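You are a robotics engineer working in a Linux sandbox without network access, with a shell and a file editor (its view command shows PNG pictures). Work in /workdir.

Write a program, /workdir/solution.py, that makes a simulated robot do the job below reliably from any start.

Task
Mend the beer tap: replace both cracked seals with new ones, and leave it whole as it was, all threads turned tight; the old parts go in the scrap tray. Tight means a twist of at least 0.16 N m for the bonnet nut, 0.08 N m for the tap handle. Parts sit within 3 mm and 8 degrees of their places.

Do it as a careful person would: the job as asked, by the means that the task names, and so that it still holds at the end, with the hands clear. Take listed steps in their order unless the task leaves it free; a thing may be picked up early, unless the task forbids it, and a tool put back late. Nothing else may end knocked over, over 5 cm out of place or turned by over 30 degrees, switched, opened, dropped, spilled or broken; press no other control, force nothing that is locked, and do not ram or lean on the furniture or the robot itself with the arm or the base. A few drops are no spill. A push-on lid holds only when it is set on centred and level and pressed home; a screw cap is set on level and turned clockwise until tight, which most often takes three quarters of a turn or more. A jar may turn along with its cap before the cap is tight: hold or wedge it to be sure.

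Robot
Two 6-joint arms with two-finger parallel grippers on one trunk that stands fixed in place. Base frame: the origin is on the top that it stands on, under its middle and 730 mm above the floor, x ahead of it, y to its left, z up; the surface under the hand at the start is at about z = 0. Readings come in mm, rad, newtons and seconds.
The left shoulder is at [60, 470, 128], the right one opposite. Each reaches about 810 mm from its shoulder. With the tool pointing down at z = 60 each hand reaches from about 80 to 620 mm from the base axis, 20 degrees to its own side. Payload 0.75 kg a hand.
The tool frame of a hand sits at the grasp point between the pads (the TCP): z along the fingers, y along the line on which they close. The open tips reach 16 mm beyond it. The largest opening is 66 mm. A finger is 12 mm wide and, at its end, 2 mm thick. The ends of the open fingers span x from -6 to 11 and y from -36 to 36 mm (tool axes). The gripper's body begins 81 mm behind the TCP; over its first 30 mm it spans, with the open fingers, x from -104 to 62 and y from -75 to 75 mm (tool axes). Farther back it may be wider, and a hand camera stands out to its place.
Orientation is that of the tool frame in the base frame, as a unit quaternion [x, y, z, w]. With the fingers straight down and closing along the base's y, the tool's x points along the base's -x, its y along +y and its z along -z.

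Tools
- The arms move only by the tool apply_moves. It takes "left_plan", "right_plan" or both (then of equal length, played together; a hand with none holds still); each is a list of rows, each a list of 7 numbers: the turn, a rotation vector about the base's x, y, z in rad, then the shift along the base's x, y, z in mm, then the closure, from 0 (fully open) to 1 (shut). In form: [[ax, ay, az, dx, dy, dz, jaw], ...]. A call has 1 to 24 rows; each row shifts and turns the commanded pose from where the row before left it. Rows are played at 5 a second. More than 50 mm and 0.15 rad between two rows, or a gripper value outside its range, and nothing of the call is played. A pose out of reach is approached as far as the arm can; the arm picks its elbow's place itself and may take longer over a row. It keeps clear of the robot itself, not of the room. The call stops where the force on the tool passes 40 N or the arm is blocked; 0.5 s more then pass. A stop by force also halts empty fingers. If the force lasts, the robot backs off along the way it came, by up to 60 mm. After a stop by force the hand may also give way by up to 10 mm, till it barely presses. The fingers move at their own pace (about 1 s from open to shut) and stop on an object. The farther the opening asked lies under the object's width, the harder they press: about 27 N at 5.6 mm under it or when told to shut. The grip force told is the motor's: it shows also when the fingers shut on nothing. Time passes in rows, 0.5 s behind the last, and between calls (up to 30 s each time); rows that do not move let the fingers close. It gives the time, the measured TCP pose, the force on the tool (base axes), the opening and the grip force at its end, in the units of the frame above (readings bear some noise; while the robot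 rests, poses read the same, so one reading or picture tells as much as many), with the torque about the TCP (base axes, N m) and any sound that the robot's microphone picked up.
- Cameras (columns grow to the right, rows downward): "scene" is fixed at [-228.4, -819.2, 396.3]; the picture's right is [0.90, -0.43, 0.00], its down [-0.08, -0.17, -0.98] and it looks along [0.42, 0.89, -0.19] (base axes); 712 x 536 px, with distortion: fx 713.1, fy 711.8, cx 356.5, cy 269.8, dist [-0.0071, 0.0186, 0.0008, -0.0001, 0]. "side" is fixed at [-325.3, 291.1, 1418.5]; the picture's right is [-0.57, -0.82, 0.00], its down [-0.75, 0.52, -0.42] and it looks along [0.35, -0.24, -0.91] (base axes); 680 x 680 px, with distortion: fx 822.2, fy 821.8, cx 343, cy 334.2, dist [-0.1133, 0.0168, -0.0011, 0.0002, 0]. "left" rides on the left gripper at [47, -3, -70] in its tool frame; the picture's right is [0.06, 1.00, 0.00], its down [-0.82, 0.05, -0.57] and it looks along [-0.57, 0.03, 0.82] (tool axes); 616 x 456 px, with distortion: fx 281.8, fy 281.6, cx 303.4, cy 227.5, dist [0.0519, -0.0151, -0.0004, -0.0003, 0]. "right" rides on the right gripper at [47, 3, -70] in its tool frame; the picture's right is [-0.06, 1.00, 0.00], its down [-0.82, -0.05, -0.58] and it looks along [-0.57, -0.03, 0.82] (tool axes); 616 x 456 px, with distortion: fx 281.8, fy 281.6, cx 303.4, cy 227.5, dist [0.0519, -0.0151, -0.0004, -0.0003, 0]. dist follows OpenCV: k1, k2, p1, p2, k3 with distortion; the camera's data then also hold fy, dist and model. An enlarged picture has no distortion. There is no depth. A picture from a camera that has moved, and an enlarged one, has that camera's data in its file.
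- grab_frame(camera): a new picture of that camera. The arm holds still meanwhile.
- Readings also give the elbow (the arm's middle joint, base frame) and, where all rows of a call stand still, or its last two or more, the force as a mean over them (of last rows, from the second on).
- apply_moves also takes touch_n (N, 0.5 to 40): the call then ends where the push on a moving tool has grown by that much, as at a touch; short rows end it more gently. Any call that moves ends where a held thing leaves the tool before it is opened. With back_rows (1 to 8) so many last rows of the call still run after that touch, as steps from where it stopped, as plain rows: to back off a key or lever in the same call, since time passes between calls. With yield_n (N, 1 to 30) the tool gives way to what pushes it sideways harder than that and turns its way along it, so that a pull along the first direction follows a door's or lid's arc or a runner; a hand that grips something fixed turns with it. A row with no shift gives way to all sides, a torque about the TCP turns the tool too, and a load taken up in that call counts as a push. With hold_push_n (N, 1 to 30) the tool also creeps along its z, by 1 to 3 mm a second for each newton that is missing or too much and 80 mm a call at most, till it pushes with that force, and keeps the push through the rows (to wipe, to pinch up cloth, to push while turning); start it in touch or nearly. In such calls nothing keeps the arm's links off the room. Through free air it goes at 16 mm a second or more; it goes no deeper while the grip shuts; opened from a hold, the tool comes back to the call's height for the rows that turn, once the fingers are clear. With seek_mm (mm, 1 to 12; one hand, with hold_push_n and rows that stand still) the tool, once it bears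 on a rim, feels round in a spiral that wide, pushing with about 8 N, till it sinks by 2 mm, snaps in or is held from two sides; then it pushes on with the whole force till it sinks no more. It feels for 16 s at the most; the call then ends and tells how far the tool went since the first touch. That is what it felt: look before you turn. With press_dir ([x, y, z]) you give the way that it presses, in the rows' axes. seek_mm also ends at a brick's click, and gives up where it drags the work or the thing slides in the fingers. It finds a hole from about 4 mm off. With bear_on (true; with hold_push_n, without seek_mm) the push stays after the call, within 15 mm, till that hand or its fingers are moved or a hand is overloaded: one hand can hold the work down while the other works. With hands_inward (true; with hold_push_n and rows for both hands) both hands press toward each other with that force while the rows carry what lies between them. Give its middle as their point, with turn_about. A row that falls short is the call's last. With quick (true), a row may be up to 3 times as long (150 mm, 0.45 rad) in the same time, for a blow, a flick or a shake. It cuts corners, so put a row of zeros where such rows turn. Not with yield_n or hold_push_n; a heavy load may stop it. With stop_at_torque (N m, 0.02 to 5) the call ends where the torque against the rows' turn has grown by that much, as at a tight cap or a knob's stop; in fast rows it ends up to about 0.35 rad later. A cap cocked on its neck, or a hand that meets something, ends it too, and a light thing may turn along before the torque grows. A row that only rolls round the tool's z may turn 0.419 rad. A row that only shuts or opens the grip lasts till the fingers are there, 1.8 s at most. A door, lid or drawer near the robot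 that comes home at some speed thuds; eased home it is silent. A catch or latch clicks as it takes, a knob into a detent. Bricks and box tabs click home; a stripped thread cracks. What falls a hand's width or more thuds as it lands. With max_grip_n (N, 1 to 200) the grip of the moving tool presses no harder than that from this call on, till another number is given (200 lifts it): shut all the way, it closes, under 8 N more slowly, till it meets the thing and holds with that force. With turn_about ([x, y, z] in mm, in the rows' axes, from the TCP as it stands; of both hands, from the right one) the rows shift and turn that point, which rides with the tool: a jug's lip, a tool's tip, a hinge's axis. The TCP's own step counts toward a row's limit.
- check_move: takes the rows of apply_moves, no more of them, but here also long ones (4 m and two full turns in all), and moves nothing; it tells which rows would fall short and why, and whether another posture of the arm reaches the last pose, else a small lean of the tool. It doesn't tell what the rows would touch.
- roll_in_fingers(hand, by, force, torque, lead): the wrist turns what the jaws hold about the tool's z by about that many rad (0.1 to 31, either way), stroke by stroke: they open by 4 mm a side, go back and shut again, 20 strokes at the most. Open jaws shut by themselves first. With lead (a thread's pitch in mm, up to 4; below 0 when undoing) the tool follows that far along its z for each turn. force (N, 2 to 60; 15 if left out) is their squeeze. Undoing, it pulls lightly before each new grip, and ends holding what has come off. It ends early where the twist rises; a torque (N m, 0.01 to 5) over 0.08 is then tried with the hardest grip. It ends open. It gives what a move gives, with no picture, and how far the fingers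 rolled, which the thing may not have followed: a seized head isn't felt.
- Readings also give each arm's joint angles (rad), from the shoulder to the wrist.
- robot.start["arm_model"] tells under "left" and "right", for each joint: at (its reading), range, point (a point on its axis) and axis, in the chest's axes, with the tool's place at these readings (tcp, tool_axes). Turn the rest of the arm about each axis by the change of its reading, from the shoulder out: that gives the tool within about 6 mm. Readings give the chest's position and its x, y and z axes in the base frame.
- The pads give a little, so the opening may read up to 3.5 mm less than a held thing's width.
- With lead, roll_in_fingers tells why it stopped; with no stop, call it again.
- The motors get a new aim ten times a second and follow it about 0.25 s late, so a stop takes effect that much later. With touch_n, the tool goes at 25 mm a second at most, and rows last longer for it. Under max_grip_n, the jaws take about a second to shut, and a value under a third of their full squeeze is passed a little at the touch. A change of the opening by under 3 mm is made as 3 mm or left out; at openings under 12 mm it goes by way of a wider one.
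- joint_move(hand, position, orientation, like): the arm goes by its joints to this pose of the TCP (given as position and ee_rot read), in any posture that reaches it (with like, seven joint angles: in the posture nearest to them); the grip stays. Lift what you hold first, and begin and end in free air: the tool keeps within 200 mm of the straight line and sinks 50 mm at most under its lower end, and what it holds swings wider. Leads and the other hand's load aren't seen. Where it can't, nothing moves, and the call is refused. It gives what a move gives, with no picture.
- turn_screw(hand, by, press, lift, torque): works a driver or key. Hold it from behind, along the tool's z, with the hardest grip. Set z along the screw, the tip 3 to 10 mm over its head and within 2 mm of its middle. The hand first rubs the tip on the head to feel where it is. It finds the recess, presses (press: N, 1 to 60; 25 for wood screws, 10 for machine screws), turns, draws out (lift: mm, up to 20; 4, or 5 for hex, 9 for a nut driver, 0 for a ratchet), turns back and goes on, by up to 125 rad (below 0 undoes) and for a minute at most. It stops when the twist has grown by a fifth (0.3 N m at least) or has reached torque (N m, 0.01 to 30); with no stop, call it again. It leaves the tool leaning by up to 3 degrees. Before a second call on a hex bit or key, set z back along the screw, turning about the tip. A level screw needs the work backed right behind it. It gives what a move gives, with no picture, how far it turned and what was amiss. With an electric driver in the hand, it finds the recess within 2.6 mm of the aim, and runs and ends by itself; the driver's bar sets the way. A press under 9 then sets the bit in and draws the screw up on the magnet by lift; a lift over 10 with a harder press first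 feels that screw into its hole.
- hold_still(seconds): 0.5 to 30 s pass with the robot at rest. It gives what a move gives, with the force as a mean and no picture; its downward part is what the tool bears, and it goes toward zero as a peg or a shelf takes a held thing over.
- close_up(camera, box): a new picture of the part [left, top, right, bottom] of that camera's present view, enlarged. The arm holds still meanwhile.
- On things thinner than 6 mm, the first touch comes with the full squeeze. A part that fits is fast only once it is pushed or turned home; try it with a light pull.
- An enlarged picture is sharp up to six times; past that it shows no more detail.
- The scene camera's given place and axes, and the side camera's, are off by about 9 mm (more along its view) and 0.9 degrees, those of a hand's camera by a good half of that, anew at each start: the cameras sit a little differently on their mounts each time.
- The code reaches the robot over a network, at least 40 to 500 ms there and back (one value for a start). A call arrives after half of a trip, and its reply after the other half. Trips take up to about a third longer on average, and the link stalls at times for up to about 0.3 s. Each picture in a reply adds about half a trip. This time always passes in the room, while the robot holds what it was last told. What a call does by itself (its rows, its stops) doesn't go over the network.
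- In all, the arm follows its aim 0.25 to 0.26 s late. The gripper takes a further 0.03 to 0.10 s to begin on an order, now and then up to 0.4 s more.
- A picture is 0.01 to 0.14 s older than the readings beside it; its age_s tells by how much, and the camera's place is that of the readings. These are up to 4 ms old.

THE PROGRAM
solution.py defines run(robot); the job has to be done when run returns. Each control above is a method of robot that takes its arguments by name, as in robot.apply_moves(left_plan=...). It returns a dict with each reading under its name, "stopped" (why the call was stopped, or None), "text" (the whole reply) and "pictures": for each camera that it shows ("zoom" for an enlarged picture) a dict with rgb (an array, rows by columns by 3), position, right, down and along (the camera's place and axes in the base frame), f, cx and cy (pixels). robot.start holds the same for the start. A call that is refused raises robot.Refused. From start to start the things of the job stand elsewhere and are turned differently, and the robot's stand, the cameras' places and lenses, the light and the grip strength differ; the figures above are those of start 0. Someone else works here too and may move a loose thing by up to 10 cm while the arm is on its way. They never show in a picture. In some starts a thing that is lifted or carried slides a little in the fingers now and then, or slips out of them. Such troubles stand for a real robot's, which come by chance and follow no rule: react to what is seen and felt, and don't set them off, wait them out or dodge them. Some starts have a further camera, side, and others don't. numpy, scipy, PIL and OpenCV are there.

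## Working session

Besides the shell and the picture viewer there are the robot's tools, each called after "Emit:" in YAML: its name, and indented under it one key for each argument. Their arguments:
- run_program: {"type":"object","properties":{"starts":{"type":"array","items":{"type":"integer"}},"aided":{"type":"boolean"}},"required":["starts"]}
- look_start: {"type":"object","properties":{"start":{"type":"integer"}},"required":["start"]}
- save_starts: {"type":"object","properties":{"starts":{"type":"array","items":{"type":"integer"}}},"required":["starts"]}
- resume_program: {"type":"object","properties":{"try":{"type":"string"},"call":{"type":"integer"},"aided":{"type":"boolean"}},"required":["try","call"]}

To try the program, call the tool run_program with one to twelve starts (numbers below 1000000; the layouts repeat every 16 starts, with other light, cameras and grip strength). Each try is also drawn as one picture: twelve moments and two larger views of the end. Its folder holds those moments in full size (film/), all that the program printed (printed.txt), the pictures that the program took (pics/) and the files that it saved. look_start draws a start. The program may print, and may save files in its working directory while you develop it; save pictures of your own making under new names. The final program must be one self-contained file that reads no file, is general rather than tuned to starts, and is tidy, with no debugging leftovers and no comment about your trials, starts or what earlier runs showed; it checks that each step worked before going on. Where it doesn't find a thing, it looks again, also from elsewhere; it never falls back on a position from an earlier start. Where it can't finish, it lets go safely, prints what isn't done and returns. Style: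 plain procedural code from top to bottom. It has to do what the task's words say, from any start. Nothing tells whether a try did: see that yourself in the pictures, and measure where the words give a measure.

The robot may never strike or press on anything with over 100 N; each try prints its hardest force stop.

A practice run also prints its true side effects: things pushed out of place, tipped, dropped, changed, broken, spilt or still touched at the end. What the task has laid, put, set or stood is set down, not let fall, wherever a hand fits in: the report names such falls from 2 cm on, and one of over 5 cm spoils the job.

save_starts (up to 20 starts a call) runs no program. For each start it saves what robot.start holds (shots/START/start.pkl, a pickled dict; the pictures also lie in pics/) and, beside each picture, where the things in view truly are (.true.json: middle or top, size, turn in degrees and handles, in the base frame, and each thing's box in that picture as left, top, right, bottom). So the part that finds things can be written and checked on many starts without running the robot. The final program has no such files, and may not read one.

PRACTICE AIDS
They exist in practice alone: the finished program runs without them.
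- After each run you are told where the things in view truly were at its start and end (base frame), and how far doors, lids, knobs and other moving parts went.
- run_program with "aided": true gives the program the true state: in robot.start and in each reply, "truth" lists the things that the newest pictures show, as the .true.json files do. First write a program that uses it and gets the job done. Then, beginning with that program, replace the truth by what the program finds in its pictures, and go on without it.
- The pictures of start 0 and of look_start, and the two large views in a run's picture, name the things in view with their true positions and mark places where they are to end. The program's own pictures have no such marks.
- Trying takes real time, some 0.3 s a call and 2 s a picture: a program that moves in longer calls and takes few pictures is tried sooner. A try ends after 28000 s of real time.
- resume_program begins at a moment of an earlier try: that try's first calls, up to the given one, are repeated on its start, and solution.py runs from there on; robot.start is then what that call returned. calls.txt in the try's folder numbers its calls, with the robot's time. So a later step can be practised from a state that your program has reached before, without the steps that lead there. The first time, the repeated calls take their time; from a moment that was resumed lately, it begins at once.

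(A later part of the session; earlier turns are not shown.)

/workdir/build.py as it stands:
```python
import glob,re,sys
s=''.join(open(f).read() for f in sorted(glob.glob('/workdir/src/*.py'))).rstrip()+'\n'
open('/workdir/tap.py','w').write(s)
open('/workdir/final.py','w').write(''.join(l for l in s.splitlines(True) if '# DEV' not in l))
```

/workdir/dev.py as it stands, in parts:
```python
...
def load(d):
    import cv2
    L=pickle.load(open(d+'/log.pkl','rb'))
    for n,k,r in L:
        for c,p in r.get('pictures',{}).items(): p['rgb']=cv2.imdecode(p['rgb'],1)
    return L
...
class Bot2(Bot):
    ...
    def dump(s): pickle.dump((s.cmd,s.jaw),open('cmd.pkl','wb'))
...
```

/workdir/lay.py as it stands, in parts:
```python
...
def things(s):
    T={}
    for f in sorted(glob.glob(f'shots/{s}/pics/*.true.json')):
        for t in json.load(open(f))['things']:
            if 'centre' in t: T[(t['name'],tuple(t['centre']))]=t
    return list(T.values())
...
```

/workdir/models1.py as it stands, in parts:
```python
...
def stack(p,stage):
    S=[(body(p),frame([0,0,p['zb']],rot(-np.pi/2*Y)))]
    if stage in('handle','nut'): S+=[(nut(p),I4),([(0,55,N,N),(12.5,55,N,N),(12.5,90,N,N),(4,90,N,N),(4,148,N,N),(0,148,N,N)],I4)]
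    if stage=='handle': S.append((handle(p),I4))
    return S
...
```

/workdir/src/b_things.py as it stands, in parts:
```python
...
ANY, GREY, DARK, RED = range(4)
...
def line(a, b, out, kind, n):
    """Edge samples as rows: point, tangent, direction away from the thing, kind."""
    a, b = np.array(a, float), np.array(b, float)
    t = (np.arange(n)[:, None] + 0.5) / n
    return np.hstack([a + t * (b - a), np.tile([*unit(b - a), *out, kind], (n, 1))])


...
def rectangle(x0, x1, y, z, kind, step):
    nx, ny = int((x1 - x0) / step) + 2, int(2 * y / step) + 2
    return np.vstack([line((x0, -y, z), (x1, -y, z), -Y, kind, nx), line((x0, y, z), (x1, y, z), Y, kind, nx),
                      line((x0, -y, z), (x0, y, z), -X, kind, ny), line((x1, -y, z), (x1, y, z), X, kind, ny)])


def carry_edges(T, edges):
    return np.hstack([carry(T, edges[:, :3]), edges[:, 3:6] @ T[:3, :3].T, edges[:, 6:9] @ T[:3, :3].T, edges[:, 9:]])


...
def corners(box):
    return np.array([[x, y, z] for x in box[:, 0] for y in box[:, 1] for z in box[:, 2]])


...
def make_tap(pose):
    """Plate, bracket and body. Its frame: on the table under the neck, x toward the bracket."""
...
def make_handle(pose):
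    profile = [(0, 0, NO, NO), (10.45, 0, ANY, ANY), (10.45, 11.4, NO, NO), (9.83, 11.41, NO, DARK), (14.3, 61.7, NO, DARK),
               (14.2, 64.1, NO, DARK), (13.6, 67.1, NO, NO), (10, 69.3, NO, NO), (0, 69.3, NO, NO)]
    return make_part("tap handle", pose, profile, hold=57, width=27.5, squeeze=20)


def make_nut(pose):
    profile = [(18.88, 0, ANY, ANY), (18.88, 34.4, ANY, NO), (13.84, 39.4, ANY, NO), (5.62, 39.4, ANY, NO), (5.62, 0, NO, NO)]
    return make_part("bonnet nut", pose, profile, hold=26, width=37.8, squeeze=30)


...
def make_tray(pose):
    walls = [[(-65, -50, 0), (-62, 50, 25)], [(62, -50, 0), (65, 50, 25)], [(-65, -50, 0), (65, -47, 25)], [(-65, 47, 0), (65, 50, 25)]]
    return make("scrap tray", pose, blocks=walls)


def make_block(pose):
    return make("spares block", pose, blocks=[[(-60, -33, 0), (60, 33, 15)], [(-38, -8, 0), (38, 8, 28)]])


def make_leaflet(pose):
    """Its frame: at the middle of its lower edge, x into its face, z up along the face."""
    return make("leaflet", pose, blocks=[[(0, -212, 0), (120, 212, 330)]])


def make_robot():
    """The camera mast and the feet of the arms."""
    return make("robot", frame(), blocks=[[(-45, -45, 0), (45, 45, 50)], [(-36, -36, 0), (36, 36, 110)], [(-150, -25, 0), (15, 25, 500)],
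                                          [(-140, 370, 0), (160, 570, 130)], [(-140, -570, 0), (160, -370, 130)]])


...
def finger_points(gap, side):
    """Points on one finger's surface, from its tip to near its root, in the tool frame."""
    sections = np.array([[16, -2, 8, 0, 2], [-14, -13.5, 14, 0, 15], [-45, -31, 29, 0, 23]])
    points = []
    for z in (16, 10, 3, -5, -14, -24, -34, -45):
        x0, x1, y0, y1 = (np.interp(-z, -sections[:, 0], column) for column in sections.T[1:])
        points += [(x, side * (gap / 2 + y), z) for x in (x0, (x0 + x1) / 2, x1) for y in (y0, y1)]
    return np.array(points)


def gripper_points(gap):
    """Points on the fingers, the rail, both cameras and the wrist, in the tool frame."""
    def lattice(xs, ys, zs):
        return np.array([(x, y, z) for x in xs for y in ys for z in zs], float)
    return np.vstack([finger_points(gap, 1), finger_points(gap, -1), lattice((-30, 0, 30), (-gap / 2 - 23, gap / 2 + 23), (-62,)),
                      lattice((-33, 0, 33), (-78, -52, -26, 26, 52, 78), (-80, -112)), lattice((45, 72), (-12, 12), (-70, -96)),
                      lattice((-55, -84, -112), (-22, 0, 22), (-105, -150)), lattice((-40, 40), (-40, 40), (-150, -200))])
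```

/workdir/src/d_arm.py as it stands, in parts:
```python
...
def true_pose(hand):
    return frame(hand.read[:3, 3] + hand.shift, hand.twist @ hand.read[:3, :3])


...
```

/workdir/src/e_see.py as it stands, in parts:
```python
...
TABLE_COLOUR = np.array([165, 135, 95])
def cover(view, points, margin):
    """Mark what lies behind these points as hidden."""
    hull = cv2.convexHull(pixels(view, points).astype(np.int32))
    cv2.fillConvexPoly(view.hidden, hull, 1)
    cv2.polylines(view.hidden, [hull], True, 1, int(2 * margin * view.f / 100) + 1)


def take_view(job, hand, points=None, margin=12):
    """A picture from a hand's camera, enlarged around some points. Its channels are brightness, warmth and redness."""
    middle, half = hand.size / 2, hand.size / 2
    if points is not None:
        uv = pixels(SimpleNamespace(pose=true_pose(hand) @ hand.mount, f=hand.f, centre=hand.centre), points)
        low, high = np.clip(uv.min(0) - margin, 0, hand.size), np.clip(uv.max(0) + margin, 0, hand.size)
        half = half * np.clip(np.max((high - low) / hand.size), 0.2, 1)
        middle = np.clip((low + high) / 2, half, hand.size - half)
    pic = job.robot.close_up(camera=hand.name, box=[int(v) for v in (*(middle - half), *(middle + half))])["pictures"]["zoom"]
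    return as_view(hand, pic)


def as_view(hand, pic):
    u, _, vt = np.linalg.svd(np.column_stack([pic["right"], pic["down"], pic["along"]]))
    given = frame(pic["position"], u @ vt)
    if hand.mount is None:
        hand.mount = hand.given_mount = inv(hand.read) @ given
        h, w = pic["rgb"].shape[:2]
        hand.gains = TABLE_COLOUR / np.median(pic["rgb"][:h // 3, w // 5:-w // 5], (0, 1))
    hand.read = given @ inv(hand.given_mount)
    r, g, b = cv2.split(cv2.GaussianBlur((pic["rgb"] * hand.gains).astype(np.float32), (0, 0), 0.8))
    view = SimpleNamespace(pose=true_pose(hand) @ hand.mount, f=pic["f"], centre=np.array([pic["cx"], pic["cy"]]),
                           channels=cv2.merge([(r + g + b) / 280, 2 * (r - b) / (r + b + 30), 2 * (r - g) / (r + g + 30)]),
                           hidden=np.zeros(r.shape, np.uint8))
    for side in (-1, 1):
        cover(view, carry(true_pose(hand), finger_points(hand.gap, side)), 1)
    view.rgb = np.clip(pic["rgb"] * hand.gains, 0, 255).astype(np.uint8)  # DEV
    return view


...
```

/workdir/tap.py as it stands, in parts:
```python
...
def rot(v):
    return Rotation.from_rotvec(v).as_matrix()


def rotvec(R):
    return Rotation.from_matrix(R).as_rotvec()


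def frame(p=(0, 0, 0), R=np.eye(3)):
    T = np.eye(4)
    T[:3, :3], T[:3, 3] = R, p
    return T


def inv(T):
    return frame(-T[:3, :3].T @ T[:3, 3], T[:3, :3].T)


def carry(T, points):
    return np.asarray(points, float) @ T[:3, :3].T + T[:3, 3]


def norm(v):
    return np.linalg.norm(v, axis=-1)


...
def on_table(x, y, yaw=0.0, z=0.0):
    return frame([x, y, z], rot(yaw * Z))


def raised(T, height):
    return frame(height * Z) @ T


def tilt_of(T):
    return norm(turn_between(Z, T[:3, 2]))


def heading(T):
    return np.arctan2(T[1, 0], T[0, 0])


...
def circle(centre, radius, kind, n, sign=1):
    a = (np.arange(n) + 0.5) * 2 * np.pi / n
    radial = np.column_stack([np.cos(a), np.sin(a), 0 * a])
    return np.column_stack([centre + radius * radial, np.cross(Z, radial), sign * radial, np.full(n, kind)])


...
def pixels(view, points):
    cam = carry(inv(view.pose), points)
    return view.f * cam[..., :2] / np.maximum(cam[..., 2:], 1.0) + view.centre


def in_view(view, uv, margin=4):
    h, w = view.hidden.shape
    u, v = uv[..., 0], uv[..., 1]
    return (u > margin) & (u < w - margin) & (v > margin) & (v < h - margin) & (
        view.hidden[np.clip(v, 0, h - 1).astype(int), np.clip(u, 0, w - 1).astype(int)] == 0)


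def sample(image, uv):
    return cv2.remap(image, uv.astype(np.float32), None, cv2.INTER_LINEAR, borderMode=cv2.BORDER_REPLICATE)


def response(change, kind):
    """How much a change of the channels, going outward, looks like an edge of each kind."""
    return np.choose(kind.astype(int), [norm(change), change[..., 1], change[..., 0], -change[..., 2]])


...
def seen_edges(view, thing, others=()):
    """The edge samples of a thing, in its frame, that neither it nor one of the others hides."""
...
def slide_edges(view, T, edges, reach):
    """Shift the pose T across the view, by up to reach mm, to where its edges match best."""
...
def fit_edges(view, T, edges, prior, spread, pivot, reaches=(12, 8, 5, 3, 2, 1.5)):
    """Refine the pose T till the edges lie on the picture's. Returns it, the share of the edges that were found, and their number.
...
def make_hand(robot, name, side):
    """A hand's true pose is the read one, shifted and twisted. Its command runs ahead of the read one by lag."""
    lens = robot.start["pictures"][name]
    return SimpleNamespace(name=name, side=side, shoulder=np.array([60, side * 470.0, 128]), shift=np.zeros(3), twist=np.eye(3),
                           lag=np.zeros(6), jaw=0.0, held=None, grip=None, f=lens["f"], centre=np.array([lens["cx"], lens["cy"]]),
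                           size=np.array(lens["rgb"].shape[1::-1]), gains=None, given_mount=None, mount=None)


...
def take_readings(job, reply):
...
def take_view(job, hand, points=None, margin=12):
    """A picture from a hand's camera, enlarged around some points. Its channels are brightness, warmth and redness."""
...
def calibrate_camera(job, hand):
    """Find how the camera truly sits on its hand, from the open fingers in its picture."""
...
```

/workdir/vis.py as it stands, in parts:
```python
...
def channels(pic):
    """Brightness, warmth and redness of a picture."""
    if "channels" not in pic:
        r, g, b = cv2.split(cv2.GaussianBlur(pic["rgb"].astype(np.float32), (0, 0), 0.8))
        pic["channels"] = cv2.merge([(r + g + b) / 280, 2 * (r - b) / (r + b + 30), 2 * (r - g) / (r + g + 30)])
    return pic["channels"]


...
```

Emit:
run_program:
  starts: [8,9,10,11,12,13,14,15]

```text
start 8: the program ran to its end; ended at 18 s after 16 calls; force stops 0; side effects: none; picture: runs/023_start8/film.png
truly, at the start (base frame, mm): new seal middle [192.0, 105.0, 5.0], turned 74.0 degrees; tap lever middle [125.0, 0.0, 109.0], turned -90.0 degrees; new seal middle [110.0, 286.0, 11.0], turned -175.0 degrees; bonnet nut middle [125.0, 0.0, 103.0], turned -90.0 degrees; tap handle middle [125.0, 0.0, 175.0], turned -90.0 degrees; tap scrap top [284.0, -213.0, 4.0], turned -95.0 degrees; leaflet middle [351.0, 96.0, 133.0], turned -97.0 degrees; spares block middle [89.0, 218.0, 8.0], turned -84.0 degrees; scrap tray middle [284.0, -213.0, 13.0], turned -95.0 degrees
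truly, at the end (base frame, mm): new seal middle [192.0, 105.0, 5.0], turned 74.0 degrees; tap lever middle [125.0, 0.0, 109.0], turned -90.0 degrees; new seal middle [110.0, 286.0, 11.0], turned -175.0 degrees; bonnet nut middle [125.0, 0.0, 103.0], turned -90.0 degrees; tap handle middle [125.0, 0.0, 175.0], turned -90.0 degrees; tap scrap top [284.0, -213.0, 4.0], turned -95.0 degrees; scrap tray middle [284.0, -213.0, 13.0], turned -95.0 degrees; spares block middle [89.0, 218.0, 8.0], turned -84.0 degrees; leaflet middle [351.0, 96.0, 133.0], turned -97.0 degrees
0.96 0.97

start 9: the program ran to its end; ended at 20 s after 16 calls; force stops 0; side effects: none; picture: runs/023_start9/film.png
truly, at the start (base frame, mm): new seal middle [261.0, 200.0, 5.0], turned -57.0 degrees; tap lever middle [175.0, -50.0, 109.0], turned -90.0 degrees; new seal middle [258.0, -23.0, 13.0], turned 24.0 degrees; bonnet nut middle [175.0, -50.0, 103.0], turned -90.0 degrees; tap handle middle [175.0, -50.0, 175.0], turned -90.0 degrees; tap scrap top [217.0, -260.0, 4.0], turned -80.0 degrees; leaflet middle [426.0, -15.0, 133.0], turned -84.0 degrees; scrap tray middle [217.0, -260.0, 13.0], turned -80.0 degrees; spares block middle [120.0, 61.0, 8.0], turned -115.0 degrees
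truly, at the end (base frame, mm): new seal middle [261.0, 200.0, 5.0], turned -57.0 degrees; tap lever middle [175.0, -50.0, 109.0], turned -90.0 degrees; new seal middle [258.0, -23.0, 13.0], turned 24.0 degrees; bonnet nut middle [175.0, -50.0, 103.0], turned -90.0 degrees; tap handle middle [175.0, -50.0, 175.0], turned -90.0 degrees; tap scrap top [217.0, -260.0, 4.0], turned -80.0 degrees; scrap tray middle [217.0, -260.0, 13.0], turned -80.0 degrees; spares block middle [120.0, 61.0, 8.0], turned -115.0 degrees
0.99 0.96

start 10: the program ran to its end; ended at 18 s after 16 calls; force stops 0; side effects: none; picture: runs/023_start10/film.png
truly, at the start (base frame, mm): new seal middle [354.0, 111.0, 11.0], turned 109.0 degrees; tap lever middle [275.0, 50.0, 109.0], turned -90.0 degrees; new seal middle [145.0, 49.0, 5.0], turned -161.0 degrees; bonnet nut middle [275.0, 50.0, 103.0], turned -90.0 degrees; tap handle middle [275.0, 50.0, 175.0], turned -90.0 degrees; tap scrap top [275.0, -165.0, 4.0], turned -58.0 degrees; scrap tray middle [275.0, -165.0, 13.0], turned -58.0 degrees; spares block middle [238.0, 242.0, 8.0], turned -58.0 degrees; leaflet middle [542.0, 112.0, 133.0], turned -93.0 degrees
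truly, at the end (base frame, mm): new seal middle [354.0, 111.0, 11.0], turned 109.0 degrees; tap lever middle [275.0, 50.0, 109.0], turned -90.0 degrees; new seal middle [145.0, 49.0, 5.0], turned -161.0 degrees; bonnet nut middle [275.0, 50.0, 103.0], turned -90.0 degrees; tap handle middle [275.0, 50.0, 175.0], turned -90.0 degrees; tap scrap top [275.0, -165.0, 4.0], turned -58.0 degrees; spares block middle [238.0, 242.0, 8.0], turned -58.0 degrees; scrap tray middle [275.0, -165.0, 13.0], turned -58.0 degrees
0.93 1.0

start 11: the program ran to its end; ended at 21 s after 16 calls; force stops 0; side effects: none; picture: runs/023_start11/film.png
truly, at the start (base frame, mm): new seal middle [213.0, 148.0, 5.0], turned 74.0 degrees; tap lever middle [175.0, 50.0, 109.0], turned -90.0 degrees; new seal middle [285.0, 82.0, 5.0], turned -149.0 degrees; bonnet nut middle [175.0, 50.0, 103.0], turned -90.0 degrees; tap handle middle [175.0, 50.0, 175.0], turned -90.0 degrees; tap scrap top [136.0, -222.0, 4.0], turned -96.0 degrees; leaflet middle [418.0, 44.0, 133.0], turned -90.0 degrees; spares block middle [108.0, 143.0, 8.0], turned -126.0 degrees; scrap tray middle [136.0, -222.0, 13.0], turned -96.0 degrees
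truly, at the end (base frame, mm): new seal middle [213.0, 148.0, 5.0], turned 74.0 degrees; tap lever middle [175.0, 50.0, 109.0], turned -90.0 degrees; new seal middle [285.0, 82.0, 5.0], turned -149.0 degrees; bonnet nut middle [175.0, 50.0, 103.0], turned -90.0 degrees; tap handle middle [175.0, 50.0, 175.0], turned -90.0 degrees; tap scrap top [136.0, -222.0, 4.0], turned -96.0 degrees; scrap tray middle [136.0, -222.0, 13.0], turned -96.0 degrees; spares block middle [108.0, 143.0, 8.0], turned -126.0 degrees; leaflet middle [418.0, 44.0, 133.0], turned -90.0 degrees
1.0 0.99

start 12: the program ran to its end; ended at 16 s after 16 calls; force stops 0; side effects: none; picture: runs/023_start12/film.png
truly, at the start (base frame, mm): new seal middle [159.0, 337.0, 5.0], turned -180.0 degrees; new seal middle [111.0, 164.0, 5.0], turned 109.0 degrees; bonnet nut middle [175.0, 50.0, 103.0], turned -90.0 degrees; tap handle middle [175.0, 50.0, 175.0], turned -90.0 degrees; tap scrap top [187.0, -197.0, 4.0], turned -84.0 degrees; spares block middle [237.0, 268.0, 8.0], turned -106.0 degrees; leaflet middle [421.0, 92.0, 133.0], turned -97.0 degrees; narrow segment middle [213.0, -743.0, 13.0], turned -98.0 degrees; scrap tray middle [187.0, -197.0, 13.0], turned -84.0 degrees
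truly, at the end (base frame, mm): new seal middle [159.0, 337.0, 5.0], turned -180.0 degrees; new seal middle [111.0, 164.0, 5.0], turned 109.0 degrees; bonnet nut middle [175.0, 50.0, 103.0], turned -90.0 degrees; tap handle middle [175.0, 50.0, 175.0], turned -90.0 degrees; tap scrap top [187.0, -197.0, 4.0], turned -84.0 degrees; spares block middle [237.0, 268.0, 8.0], turned -106.0 degrees; scrap tray middle [187.0, -197.0, 13.0], turned -84.0 degrees; leaflet middle [421.0, 92.0, 133.0], turned -97.0 degrees
0.97 0.97

start 13: the program ran to its end; ended at 18 s after 16 calls; force stops 0; side effects: none; picture: runs/023_start13/film.png
truly, at the start (base frame, mm): new seal middle [186.0, 164.0, 5.0], turned -20.0 degrees; tap lever middle [275.0, 50.0, 109.0], turned -90.0 degrees; new seal middle [345.0, 120.0, 9.0], turned -162.0 degrees; bonnet nut middle [275.0, 50.0, 103.0], turned -90.0 degrees; tap handle middle [275.0, 50.0, 175.0], turned -90.0 degrees; tap scrap top [302.0, -168.0, 4.0], turned -119.0 degrees; spares block middle [333.0, 279.0, 8.0], turned -77.0 degrees; leaflet middle [543.0, 39.0, 133.0], turned -80.0 degrees; narrow segment middle [313.0, -743.0, 13.0], turned -98.0 degrees; narrow segment middle [208.0, -747.0, 13.0], turned -79.0 degrees; scrap tray middle [302.0, -168.0, 13.0], turned -119.0 degrees
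truly, at the end (base frame, mm): new seal middle [186.0, 164.0, 5.0], turned -20.0 degrees; tap lever middle [275.0, 50.0, 109.0], turned -90.0 degrees; new seal middle [345.0, 120.0, 9.0], turned -162.0 degrees; bonnet nut middle [275.0, 50.0, 103.0], turned -90.0 degrees; tap handle middle [275.0, 50.0, 175.0], turned -90.0 degrees; tap scrap top [302.0, -168.0, 4.0], turned -119.0 degrees; spares block middle [333.0, 279.0, 8.0], turned -77.0 degrees; scrap tray middle [302.0, -168.0, 13.0], turned -119.0 degrees
0.85 0.99

start 14: the program ran to its end; ended at 18 s after 16 calls; force stops 0; side effects: none; picture: runs/023_start14/film.png
truly, at the start (base frame, mm): new seal middle [255.0, 259.0, 5.0], turned -88.0 degrees; tap lever middle [175.0, -50.0, 109.0], turned -90.0 degrees; new seal middle [227.0, 92.0, 5.0], turned -49.0 degrees; bonnet nut middle [175.0, -50.0, 103.0], turned -90.0 degrees; tap handle middle [175.0, -50.0, 175.0], turned -90.0 degrees; tap scrap top [193.0, -288.0, 4.0], turned -109.0 degrees; leaflet middle [399.0, -127.0, 133.0], turned -88.0 degrees; scrap tray middle [193.0, -288.0, 13.0], turned -109.0 degrees
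truly, at the end (base frame, mm): new seal middle [255.0, 259.0, 5.0], turned -88.0 degrees; tap lever middle [175.0, -50.0, 109.0], turned -90.0 degrees; new seal middle [227.0, 92.0, 5.0], turned -49.0 degrees; bonnet nut middle [175.0, -50.0, 103.0], turned -90.0 degrees; tap handle middle [175.0, -50.0, 175.0], turned -90.0 degrees; tap scrap top [193.0, -288.0, 4.0], turned -109.0 degrees; scrap tray middle [193.0, -288.0, 13.0], turned -109.0 degrees; leaflet middle [399.0, -127.0, 133.0], turned -88.0 degrees; spares block middle [116.0, 138.0, 8.0], turned -86.0 degrees
0.99 0.93

start 15: the program ran to its end; ended at 17 s after 16 calls; force stops 0; side effects: none; picture: runs/023_start15/film.png
truly, at the start (base frame, mm): new seal middle [218.0, 147.0, 5.0], turned 113.0 degrees; tap lever middle [175.0, 50.0, 109.0], turned -90.0 degrees; new seal middle [136.0, 98.0, 11.0], turned -112.0 degrees; bonnet nut middle [175.0, 50.0, 103.0], turned -90.0 degrees; tap handle middle [175.0, 50.0, 175.0], turned -90.0 degrees; tap scrap top [201.0, -168.0, 4.0], turned -80.0 degrees; leaflet middle [452.0, 132.0, 133.0], turned -82.0 degrees; spares block middle [247.0, 243.0, 8.0], turned -81.0 degrees; narrow segment middle [213.0, -743.0, 13.0], turned -98.0 degrees
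truly, at the end (base frame, mm): new seal middle [218.0, 147.0, 5.0], turned 113.0 degrees; tap lever middle [175.0, 50.0, 109.0], turned -90.0 degrees; new seal middle [136.0, 98.0, 11.0], turned -112.0 degrees; bonnet nut middle [175.0, 50.0, 103.0], turned -90.0 degrees; tap handle middle [175.0, 50.0, 175.0], turned -90.0 degrees; tap scrap top [201.0, -168.0, 4.0], turned -80.0 degrees; spares block middle [247.0, 243.0, 8.0], turned -81.0 degrees; scrap tray middle [201.0, -168.0, 13.0], turned -80.0 degrees; leaflet middle [452.0, 132.0, 133.0], turned -82.0 degrees
0.95 1.0
```

```bash
cd /workdir
cat > t_map.py <<'EOF'
from tap import *
import dev,glob,lay,pickle
def views_of(s):
    d=glob.glob(f'runs/02[23]_start{s}')[0]; L=dev.load(d)
    class R:
        start=L[0][2]
        def close_up(self,camera,box): return self.r
    robot=R(); job=SimpleNamespace(robot=robot,hands=[make_hand(robot,'left',1),make_hand(robot,'right',-1)]); V=[]
    for n,k,r in L:
        if n!='close_up': take_readings(job,r); continue
        h=job.hands[k['camera']=='right']; robot.r=r
        if h.mount is None: calibrate_camera(job,h)
        v=take_view(job,h); v.hand=h; v.read=h.read; V.append(v)
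    return job,V
def sheet(ims,out,cols=3):
    h,w=ims[0].shape[:2]; ims=[cv2.resize(i,(w,h)) for i in ims]+[np.zeros((h,w,3),np.uint8)]*(-len(ims)%cols)
    cv2.imwrite(out,np.vstack([np.hstack(ims[i:i+cols]) for i in range(0,len(ims),cols)])[...,::-1])
def draw(v,scale=1):
    im=v.rgb.copy(); im[v.hidden>0]=im[v.hidden>0]//2+[0,0,60]
    im=cv2.resize(im,None,fx=scale,fy=scale,interpolation=cv2.INTER_CUBIC)
    for uv,found in getattr(v,'debug',[])[-1:]:
        for p,f in zip(uv,found): cv2.circle(im,tuple(((p+.5)*scale*16-8).astype(int)),int(14*scale**.5),(0,255,0) if f else (255,0,255),-1,cv2.LINE_AA,4)
    return im
if __name__=='__main__':
    A={s:views_of(s) for s in range(16)}
    for s in A: A[s][0].robot=None
    pickle.dump(A,open('tmp/A.pkl','wb'))
    sheet([draw(A[s][1][i]) for s,i in((0,0),(0,1),(0,5),(7,0),(7,1),(7,3),(10,1),(10,2),(13,4))],'tmp/m.png')
    print([np.round(h.gains,2) for s in A for h in A[s][0].hands])
EOF
python t_map.py
```

```text
[array([1.03, 0.96, 0.92]), array([1.47, 1.36, 1.14]), array([0.96, 0.92, 0.89]), array([0.83, 1.04, 1.09]), array([1.01, 0.86, 0.73]), array([1.17, 1.13, 0.99]), array([1.04, 0.99, 0.91]), array([0.99, 0.92, 0.82]), array([0.87, 0.79, 0.67]), array([1.38, 1.38, 1.17]), array([1.09, 1.05, 0.97]), array([1.05, 1.12, 1.02]), array([1.15, 1.03, 0.92]), array([1.15, 1.03, 0.91]), array([0.98, 0.88, 0.78]), array([1.19, 1.17, 0.98]), array([1.11, 1.08, 1.1 ]), array([1.16, 1.08, 0.98]), array([0.94, 0.87, 0.79]), array([1.  , 0.96, 0.88]), array([1.25, 1.19, 1.14]), array([1.27, 1.21, 1.13]), array([1.24, 1.09, 0.94]), array([1.13, 1.11, 0.95]), array([0.92, 0.85, 0.72]), array([1.04, 0.95, 0.78]), array([1.15, 1.05, 0.91]), array([1.45, 1.29, 1.1 ]), array([1.13, 1.08, 1.04]), array([1.21, 1.12, 1.07]), array([0.87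, 0.8 , 0.7 ]), array([0.89, 0.83, 0.71])]
```

View /workdir/tmp/m.png

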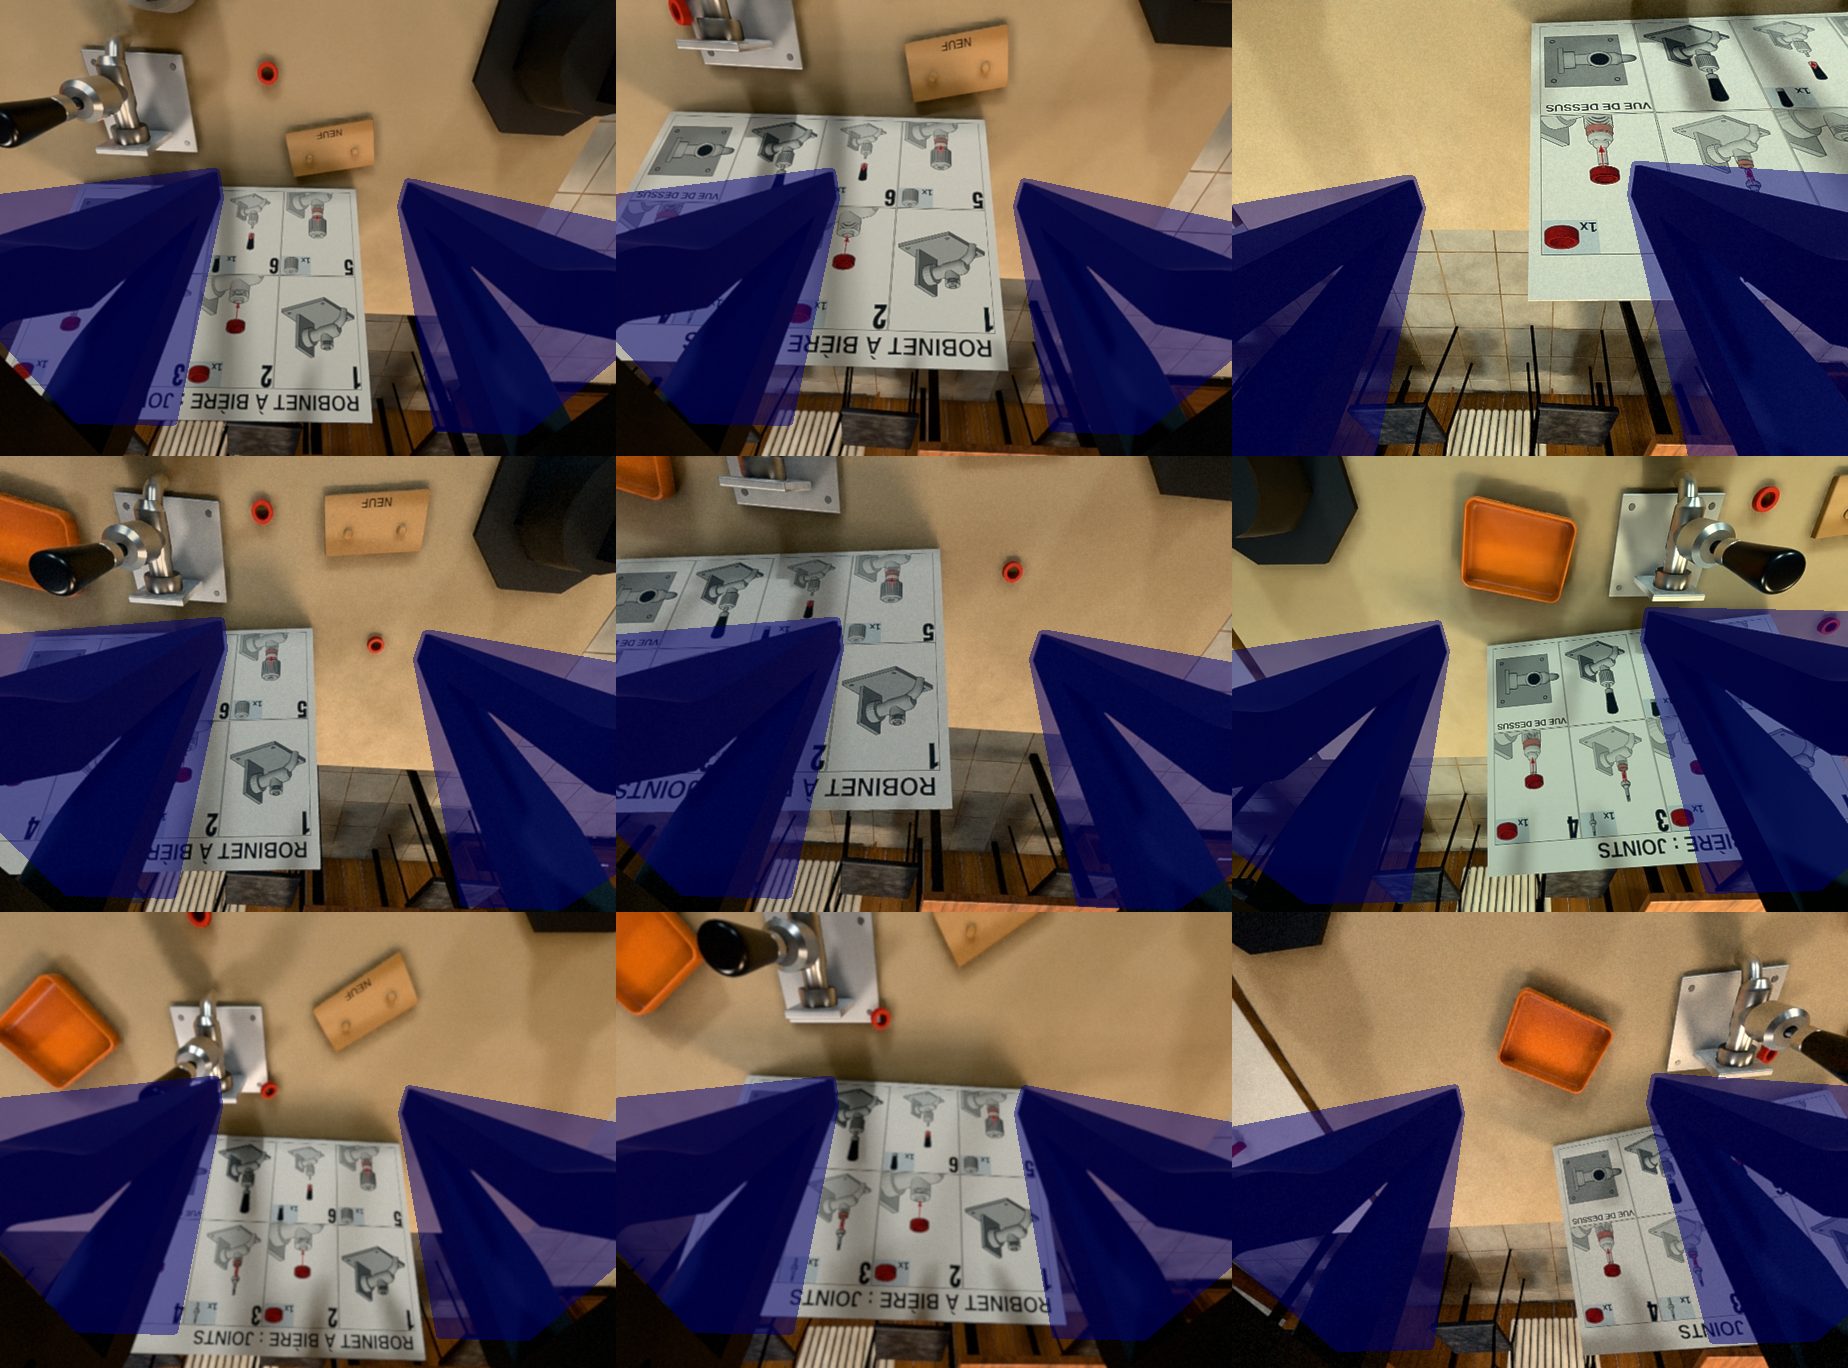

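```bash
cd /workdir; python - <<'EOF'
s=open('/workdir/src/e_see.py').read()
s=s.replace('''        h, w = pic["rgb"].shape[:2]
        hand.gains = TABLE_COLOUR / np.median(pic["rgb"][:h // 3, w // 5:-w // 5], (0, 1))
''','''        hand.gains = TABLE_COLOUR / table_colour(pic["rgb"])
''').replace('''def take_view(''','''def table_colour(rgb):
    """The commonest warm hue in the part of a hand's picture that its fingers leave free."""
    colours = cv2.GaussianBlur(rgb, (0, 0), 2)[:len(rgb) // 3:3, ::3].reshape(-1, 3) + 1.0
    hues = np.log(colours[:, :2] / colours[:, 2:])
    hue = np.median(hues[(hues[:, 0] > 0.25) & (hues[:, 0] < 1.1) & (colours[:, 0] > 50)], 0)
    return np.median(colours[norm(hues - hue) < 0.15], 0)


def take_view(''').replace('''hidden=np.zeros(r.shape, np.uint8))
    for side in (-1, 1):
        cover(view, carry(true_pose(hand), finger_points(hand.gap, side)), 1)
''','''hidden=np.zeros(r.shape, np.uint8), hand=hand, read=hand.read)
    for side in (-1, 1):
        cover(view, carry(true_pose(hand), finger_points(hand.gap, side)), 0.5)
    if hand.held:
        hand.held.pose = true_pose(hand) @ inv(hand.grip)
''')
s+='''def outline_points(thing):
    return carry(thing.pose, np.vstack([corners(box) for box in thing.bounds]))


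def shaded(view, things):
    """The same view with these things hidden."""
    view = SimpleNamespace(**{**vars(view), "hidden": view.hidden.copy()})
    for thing in things:
        for box in thing.bounds:
            cover(view, carry(thing.pose, corners(box)), 0.5)
    return view


def fit_thing(job, view, thing, spread, pivot, slide):
    """Fit a thing's edges to a view, from where it is thought to be. Returns its pose, and the share and number of edges found."""
    moved = SimpleNamespace(**vars(thing))
    others = [other for other in job.things if other is not thing]
    edges = seen_edges(view, moved, others)
    if len(edges) < 15:
        return thing.pose, 0.0, 0
    start = slide_edges(view, thing.pose, edges, slide)
    moved.pose = fit_edges(view, start, edges, thing.pose, spread, pivot, (12, 8, 5))[0]
    return fit_edges(view, moved.pose, seen_edges(view, moved, others), thing.pose, spread, pivot, (5, 3, 2, 1.5))


def correct_by_tap(job, view, loose=1.0):
    """Learn from the tap in a view where that camera, and so its hand, truly is. Tells whether the tap was seen."""
    hand = view.hand
    tcp = carry(inv(job.tap.pose), true_pose(hand)[:3, 3])
    T, share, count = fit_thing(job, view, job.tap, loose * np.array([0.015] * 3 + [3] * 3), tcp, 8 * loose)
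    view.q = share, count  # DEV
    if share < 0.6 or count < 45:
        return False
    view.pose = job.tap.pose @ inv(T) @ view.pose
    tool = view.pose @ inv(hand.mount)
    hand.shift, hand.twist = tool[:3, 3] - view.read[:3, 3], tool[:3, :3] @ view.read[:3, :3].T
    return True


# ---------------------------------------------------------------- the table from above
CELL = 2.5
TABLE = np.stack(np.meshgrid(np.arange(-120, 560, CELL), np.arange(-480, 480, CELL), [0], indexing="ij"), -1)[:, :, 0]


def from_above(view, height):
    """A view's channels on a level plane, their change along x and y, and where that plane is seen."""
    points = TABLE + height * Z
    uv = pixels(view, points)
    seen = in_view(view, uv, 1) & (carry(inv(view.pose), points)[..., 2] > 30)
    flat = cv2.GaussianBlur(sample(view.channels, uv), (0, 0), 0.8)
    return flat, 4 * np.array(np.gradient(flat, axis=(0, 1))), cv2.erode(seen.astype(np.uint8), np.ones((5, 5))) > 0


def find_outline(views, edges, yaws):
    """The place and turn on the table at which a level outline of straight edges fits the views best, and how well."""
    maps = [from_above(view, edges[0, 2]) for view in views]
    slope = sum(change * seen[..., None] for _, change, seen in maps) / np.maximum(sum(seen for _, _, seen in maps), 1)[..., None]
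    size = int(norm(edges[:, :2]).max() / CELL) + 2
    best = (frame(), -1.0)
    for yaw in yaws:
        turned, score = carry_edges(on_table(0, 0, yaw), edges), 0
        for out in np.unique(turned[:, 6:], axis=0):
            kernel = np.zeros((2 * size + 1,) * 2, np.float32)
            cells = np.round(turned[np.all(turned[:, 6:] == out, 1), :2] / CELL).astype(int) + size
            np.add.at(kernel, tuple(cells.T), 1 / len(edges))
            evidence = np.clip(response(out[0] * slope[0] + out[1] * slope[1], out[3]) / 0.25, -0.3, 1)
            score = score + cv2.filter2D(evidence.astype(np.float32), -1, kernel, borderType=cv2.BORDER_CONSTANT)
        if score.max() > best[1]:
            best = on_table(*TABLE.reshape(-1, 3)[score.argmax(), :2], yaw), score.max()
    return best


def find_tap(job, views):
    """Find the tap in views that were taken before anything was known, and correct their poses by it. Tells whether it was found."""
    sightings = []
    for view in views:
        plate, score = find_outline([view], rectangle(-60, 60, 60, 6, GREY, CELL), np.radians(np.arange(0, 90, 5)))
        if score > 0.35:
            fits = [fit_thing(job, view, make_tap(plate @ on_table(0, 0, yaw) @ frame(-25 * X)), [0.06] * 3 + [15] * 3, 25 * X, 10)
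                    for yaw in np.arange(4) * np.pi / 2]
            T, share, count = max(fits, key=lambda fit: fit[1] * fit[2])
            view.q = share, count, score, [round(f[1], 2) for f in fits]  # DEV
            if share > 0.6 and count > 70 and tilt_of(T) < 0.15:
                sightings.append((count, view, inv(T) @ view.pose))
    if not sightings:
        return False
    best = max(sightings, key=lambda sighting: sighting[0])
    sightings = [s for s in sightings if abs(heading(s[1].pose @ inv(s[2]) @ best[2] @ inv(best[1].pose))) < 0.3]
    marks = [[0, 0, 0], [40, 0, 0], [0, 40, 0]]
    seen = np.vstack([carry(camera @ inv(view.hand.mount), marks) for _, view, camera in sightings]) @ [1, 1j, 0]
    read = np.vstack([carry(view.read, marks) for _, view, _ in sightings]) @ [1, 1j, 0]
    yaw = np.angle(np.vdot(seen - seen.mean(), read - read.mean()))
    place = read.mean() - np.exp(1j * yaw) * seen.mean()
    job.tap = make_tap(on_table(place.real, place.imag, yaw))
    for _, view, camera in sorted(sightings, key=lambda sighting: sighting[0]):
        adopt(view, job.tap.pose @ camera)
    return True


def adopt(view, camera):
    """Take this as the true pose of the view's camera, and learn from it how its hand's readings err."""
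    tool = camera @ inv(view.hand.mount)
    view.pose, view.hand.shift, view.hand.twist = camera, tool[:3, 3] - view.read[:3, 3], tool[:3, :3] @ view.read[:3, :3].T


def find_tray(views):
    pose, score = find_outline(views, rectangle(-65, 65, 50, 24, RED, CELL), np.radians(np.arange(0, 180, 5)))
    return pose if score > 0.45 else None


def on_plane(view, uv, height):
    ray = view.pose[:3, :3] @ [*((uv - view.centre) / view.f), 1]
    return view.pose[:3, 3] + ray * (height - view.pose[2, 3]) / min(ray[2], -0.05)


def red_spots(views):
    """Places on the table where something red shows, the largest first."""
    spots = []
    for view in views:
        warmth, redness = view.channels[..., 1], view.channels[..., 2]
        red = (redness > 0.55) & (redness > 0.7 * warmth) & (view.hidden == 0)
        _, _, stats, centres = cv2.connectedComponentsWithStats(cv2.morphologyEx(red.astype(np.uint8), cv2.MORPH_CLOSE, np.ones((5, 5))))
        for area, uv in zip(stats[1:, cv2.CC_STAT_AREA], centres[1:]):
            point = on_plane(view, uv, 7)
            area = area * (carry(inv(view.pose), point)[2] / view.f) ** 2
            if 40 < area < 1500 and np.all((point > TABLE[0, 0])[:2] & (point < TABLE[-1, -1])[:2]):
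                spots.append((area, point))
    places = []
    for _, point in sorted(spots, key=lambda spot: -spot[0]):
        if all(norm(point - place) > 23 for place in places):
            places.append(point)
    return places


def bare_table(views):
    """For each cell of the table, how far around it bare table has been seen."""
    bare = np.zeros(TABLE.shape[:2], bool)
    for view in views:
        flat, change, seen = from_above(view, 0)
        bare |= seen & (np.abs(flat[..., 1] - 0.5) < 0.25) & (flat[..., 0] > 0.45) & (norm(norm(change).T).T < 0.22)
    return CELL * cv2.distanceTransform(bare.astype(np.uint8), cv2.DIST_L2, 5)


def map_table(job, views):
    """Place the leaflet, the tray and the block, and note where the table is bare. Returns where the new seals may lie."""
    clear = [shaded(view, [job.tap] + job.parts) for view in views]
    edge, score = find_outline(clear, line((0, -210, 2), (0, 210, 2), -X, GREY, 168), np.radians(np.arange(-45, 46, 1.5)))
    job.dbg = [score]  # DEV
    if score > 0.3:
        job.leaflet.pose = edge @ frame(R=rot(0.63 * Y))
    tray = find_tray([shaded(view, [job.leaflet]) for view in views])
    if tray is not None:
        job.tray.pose = tray
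    clear = [shaded(view, [job.leaflet, job.tray, job.robot_body]) for view in clear]
    block, score = find_outline(clear, rectangle(-60, 60, 32.5, 15, ANY, CELL), np.radians(np.arange(0, 180, 5)))
    job.dbg += [score]  # DEV
    if score > 0.3:
        job.block.pose = block
    job.bare = bare_table(clear)
    return red_spots([shaded(view, [job.leaflet]) for view in views])


'''
s=s.replace('''    view.pose = job.tap.pose @ inv(T) @ view.pose
    tool = view.pose @ inv(hand.mount)
    hand.shift, hand.twist = tool[:3, 3] - view.read[:3, 3], tool[:3, :3] @ view.read[:3, :3].T
''','''    adopt(view, job.tap.pose @ inv(T) @ view.pose)
''').replace('''    hand = view.hand
    tcp = carry(inv(job.tap.pose), true_pose(hand)[:3, 3])
''','''    tcp = (inv(job.tap.pose) @ view.pose @ inv(view.hand.mount))[:3, 3]
''')
open('/workdir/src/e_see.py','w').write(s)
s=open('/workdir/src/b_things.py').read()
s=s.replace('''[-45, -31, 29, 0, 23]])''','''[-45, -31, 29, 0, 23], [-62, -28, 26, 0, 23]])''').replace("-24, -34, -45):","-24, -34, -45, -62):").replace(''' lattice((-30, 0, 30), (-gap / 2 - 23, gap / 2 + 23), (-62,)),''','')
open('/workdir/src/b_things.py','w').write(s)
EOF
python build.py; python t_map.py >/dev/null
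cat > t_map2.py <<'EOF'
from t_map import *
import time,sys
np.set_printoptions(precision=1,suppress=True)
A=pickle.load(open('tmp/A.pkl','rb')); ims=[]
for s in map(int,sys.argv[1:]):
    job,V=A[s]; t0=time.time(); job.things=[]; job.parts=[]
    ok=find_tap(job,V); T=lay.things(s); tr=lambda n:[t for t in T if t['name']==n]
    q0=[(round(v.q[0],2),v.q[1]) if hasattr(v,'q') else None for v in V]
    if not ok: print(s,'NO TAP',q0); continue
    job.parts=[make_nut(raised(job.tap.pose,84.1)),make_handle(raised(job.tap.pose,140.7))]
    far=frame([0,0,-2000]); job.leaflet,job.tray,job.block,job.robot_body=make_leaflet(far),make_tray(far),make_block(far),make_robot()
    job.things=[job.tap]+job.parts
    for v in V:
        v.pose=frame(v.read[:3,3]+v.hand.shift,v.hand.twist@v.read[:3,:3])@v.hand.mount; v.ok=correct_by_tap(job,v,1.5)
    R=map_table(job,V)
    def e(th,n,off=(0,0,0),per=180):
        if not tr(n): return '-'
        t=tr(n)[0]; d=carry(th.pose,off)[:2]-t['centre'][:2]; return '%d,%d,%d'%(*np.round(d),round((np.degrees(heading(th.pose))-t['yaw']-(90 if n in('leaflet','tap handle') else 0)+per/2)%per-per/2))
    print(s,''.join('x' if v.ok else '.' for v in V),'tap',e(job.tap,'tap handle',per=360),'leaf',e(job.leaflet,'leaflet',(0,0,163)),'tray',e(job.tray,'scrap tray'),'blk',e(job.block,'spares block'),np.round(job.dbg,2).tolist(),'seals',[int(min(norm(p[:2]-t['centre'][:2]) for t in tr('new seal'))) for p in R],'%.0fs'%(time.time()-t0))
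    im=np.max([np.where(from_above(v,0)[2][...,None],sample(v.rgb,pixels(v,TABLE)),0) for v in V],0).astype(np.uint8); im[job.bare>30,2]=255
    ims.append(np.ascontiguousarray(im[::-1,::-1]))
sheet(ims,'tmp/m.png',4)
EOF
python t_map2.py 0 1 2 3 4 5 6 7 8 9 10 11 12 13 14 15
```

```text
0 xx.xx. tap 2,6,-1 leaf 2,5,0 tray -4,10,-3 blk 4,1,-2 [1.0, 0.9900000095367432] seals [6, 3, 260, 255] 8s
1 xx.xx. tap 1,6,-1 leaf 0,2,-1 tray -5,8,-1 blk 4,2,-2 [1.0, 0.9900000095367432] seals [3, 6] 8s
2 xx.xxx tap 10,1,1 leaf 12,5,1 tray 14,5,-1 blk - [1.0, 0.9599999785423279] seals [3, 12] 8s
3 xx..xx tap 14,10,3 leaf 9,29,3 tray 22,26,-3 blk 0,8,6 [0.9700000286102295, 0.9700000286102295] seals [17, 16] 8s
4 xx.xxx tap 22,-6,0 leaf 22,-1,0 tray 22,-4,-1 blk 16,-8,2 [1.0, 0.9599999785423279] seals [20, 21] 8s
5 xxxxxx tap 1,5,1 leaf -3,12,2 tray 6,6,0 blk -4,0,1 [1.0, 1.0] seals [5, 5] 8s
6 .xxxxx tap 6,1,0 leaf 6,1,0 tray 3,6,3 blk 8,-2,0 [1.0, 0.9900000095367432] seals [7, 8] 8s
7 xx.xx. tap 5,-4,0 leaf 3,-3,0 tray 4,-1,2 blk 6,-9,-2 [1.0, 0.9900000095367432] seals [8, 6] 8s
8 xx.xx. tap -11,-6,6 leaf -23,14,6 tray 6,13,5 blk 198,-436,-6 [1.0, 0.6700000166893005] seals [22, 37] 7s
9 xx.xxx tap 19,4,3 leaf 16,18,3 tray 28,8,0 blk 15,-1,5 [1.0, 0.8899999856948853] seals [8, 21] 9s
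10 xxx.xx tap 0,-1,7 leaf -16,23,6 tray 22,5,8 blk -20,-7,8 [0.8299999833106995, 0.9800000190734863] seals [22, 20, 10] 9s
11 xx.xx. tap -18,2,1 leaf -17,9,2 tray -8,4,1 blk 17,-346,31 [0.9900000095367432, 0.7900000214576721] seals [21, 21] 9s
12 xx.xxx tap -1,-3,6 leaf -8,20,6 tray 20,4,4 blk -24,0,6 [1.0, 0.9700000286102295] seals [20, 28] 9s
13 xxxxxx tap -12,-3,2 leaf -14,8,2 tray -4,3,-1 blk -20,-6,2 [0.9900000095367432, 0.949999988079071] seals [18, 14] 9s
14 xxxxx. tap 9,1,-1 leaf 7,-6,-2 tray 2,3,-1 blk - [1.0, 0.9900000095367432] seals [10, 13] 9s
15 xx.xx. tap 5,-1,-3 leaf 9,-7,-2 tray - blk 13,-6,-4 [0.9800000190734863, 0.9900000095367432] seals [9, 12] 8s
```

```bash
cd /workdir; cat > t_map3.py <<'EOF'
from t_map import *
import time,sys
np.set_printoptions(precision=1,suppress=True)
A=pickle.load(open('tmp/A.pkl','rb')); ims=[]
for s in map(int,sys.argv[1:]):
    job,V=A[s]; job.things=[]; t=[t for t in lay.things(s) if t['name']=='tap handle'][0]; W=on_table(*t['centre'][:2])
    for v in V:
        for full in (0,1):
            tap=make_tap(W)
            if full: tap.lathes+=[(make_nut(W).lathes[0][0],frame(84.1*Z)),(make_handle(W).lathes[0][0],frame(140.7*Z))]
            T,q,n=fit_thing(job,v,tap,[.06]*3+[15]*3,carry(inv(W),v.read[:3,3]),40)
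            tool=W@inv(T)@v.pose@inv(v.hand.mount)
            if q>.6 and n>45: print(s,v.hand.name[0],round(v.read[0,3]),full,round(q,2),n,tool[:3,3]-v.read[:3,3],np.degrees(rotvec(tool[:3,:3]@v.read[:3,:3].T)),end=' | ')
        print()
EOF
python t_map3.py 4 10 8 | grep .
```

```text
4 l 122 0 0.64 151 [-6.7  0.5 -5.1] [ 0.6  0.  -0.6] | 4 l 122 1 0.93 323 [-1.1  0.8 -0.6] [ 0.9  1.  -0.9] | 
4 l 221 0 0.69 182 [ 0.2 -0.6 -0. ] [ 0.6  1.6 -0.9] | 4 l 221 1 0.88 231 [ 0.5 -0.7 -1. ] [ 0.6  1.6 -0.9] | 
4 r 121 0 0.86 246 [-15.5   8.3  -0.4] [ 3.3  3.7 -0.8] | 
4 r 218 0 0.73 280 [-10.2   6.9  -0.2] [ 4.5  2.9 -0.7] | 4 r 218 1 0.92 477 [-10.6   6.2   0.5] [ 4.6  2.8 -0.7] | 
10 l 121 1 0.87 212 [ 2.8 -2.5 -3.6] [-0.8  0.5 -2.9] | 
10 l 221 0 0.68 213 [ 0.7 -2.  -3.4] [-1.1  0.4 -2.8] | 10 l 221 1 0.95 376 [-2.4 -1.7 -0.8] [-1.   0.1 -2.7] | 
10 l 322 0 0.66 223 [-1.2 -0.8 -0.4] [-1.1  0.1 -3. ] | 10 l 322 1 0.9 426 [-1.8 -0.5 -0.2] [-1.2 -0.  -2.9] | 
10 r 321 1 0.9 436 [-3.3  2.6 -0.6] [2.2 2.2 4.2] | 
8 l 120 0 0.64 246 [25.   1.9 -2.4] [ 3.5  0.5 -0.9] | 8 l 120 1 0.94 476 [ 8.2  2.3 -4.3] [ 3.4 -2.1 -0.2] | 
8 l 219 0 0.99 129 [ 5.1  2.8 -3.4] [ 3.7 -1.2 -0.2] | 8 l 219 1 0.99 129 [ 5.1  2.8 -3.4] [ 3.7 -1.2 -0.2] | 
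8 r 119 0 0.71 265 [-4.4  7.7 -2.8] [ 1.8  0.8 -4.9] | 8 r 119 1 0.97 500 [-7.1  7.1 -1.7] [ 1.9  0.4 -5. ] | 
8 r 220 0 0.99 134 [-4.7  6.6 -2.2] [ 2.1 -0.  -4.8] | 
```

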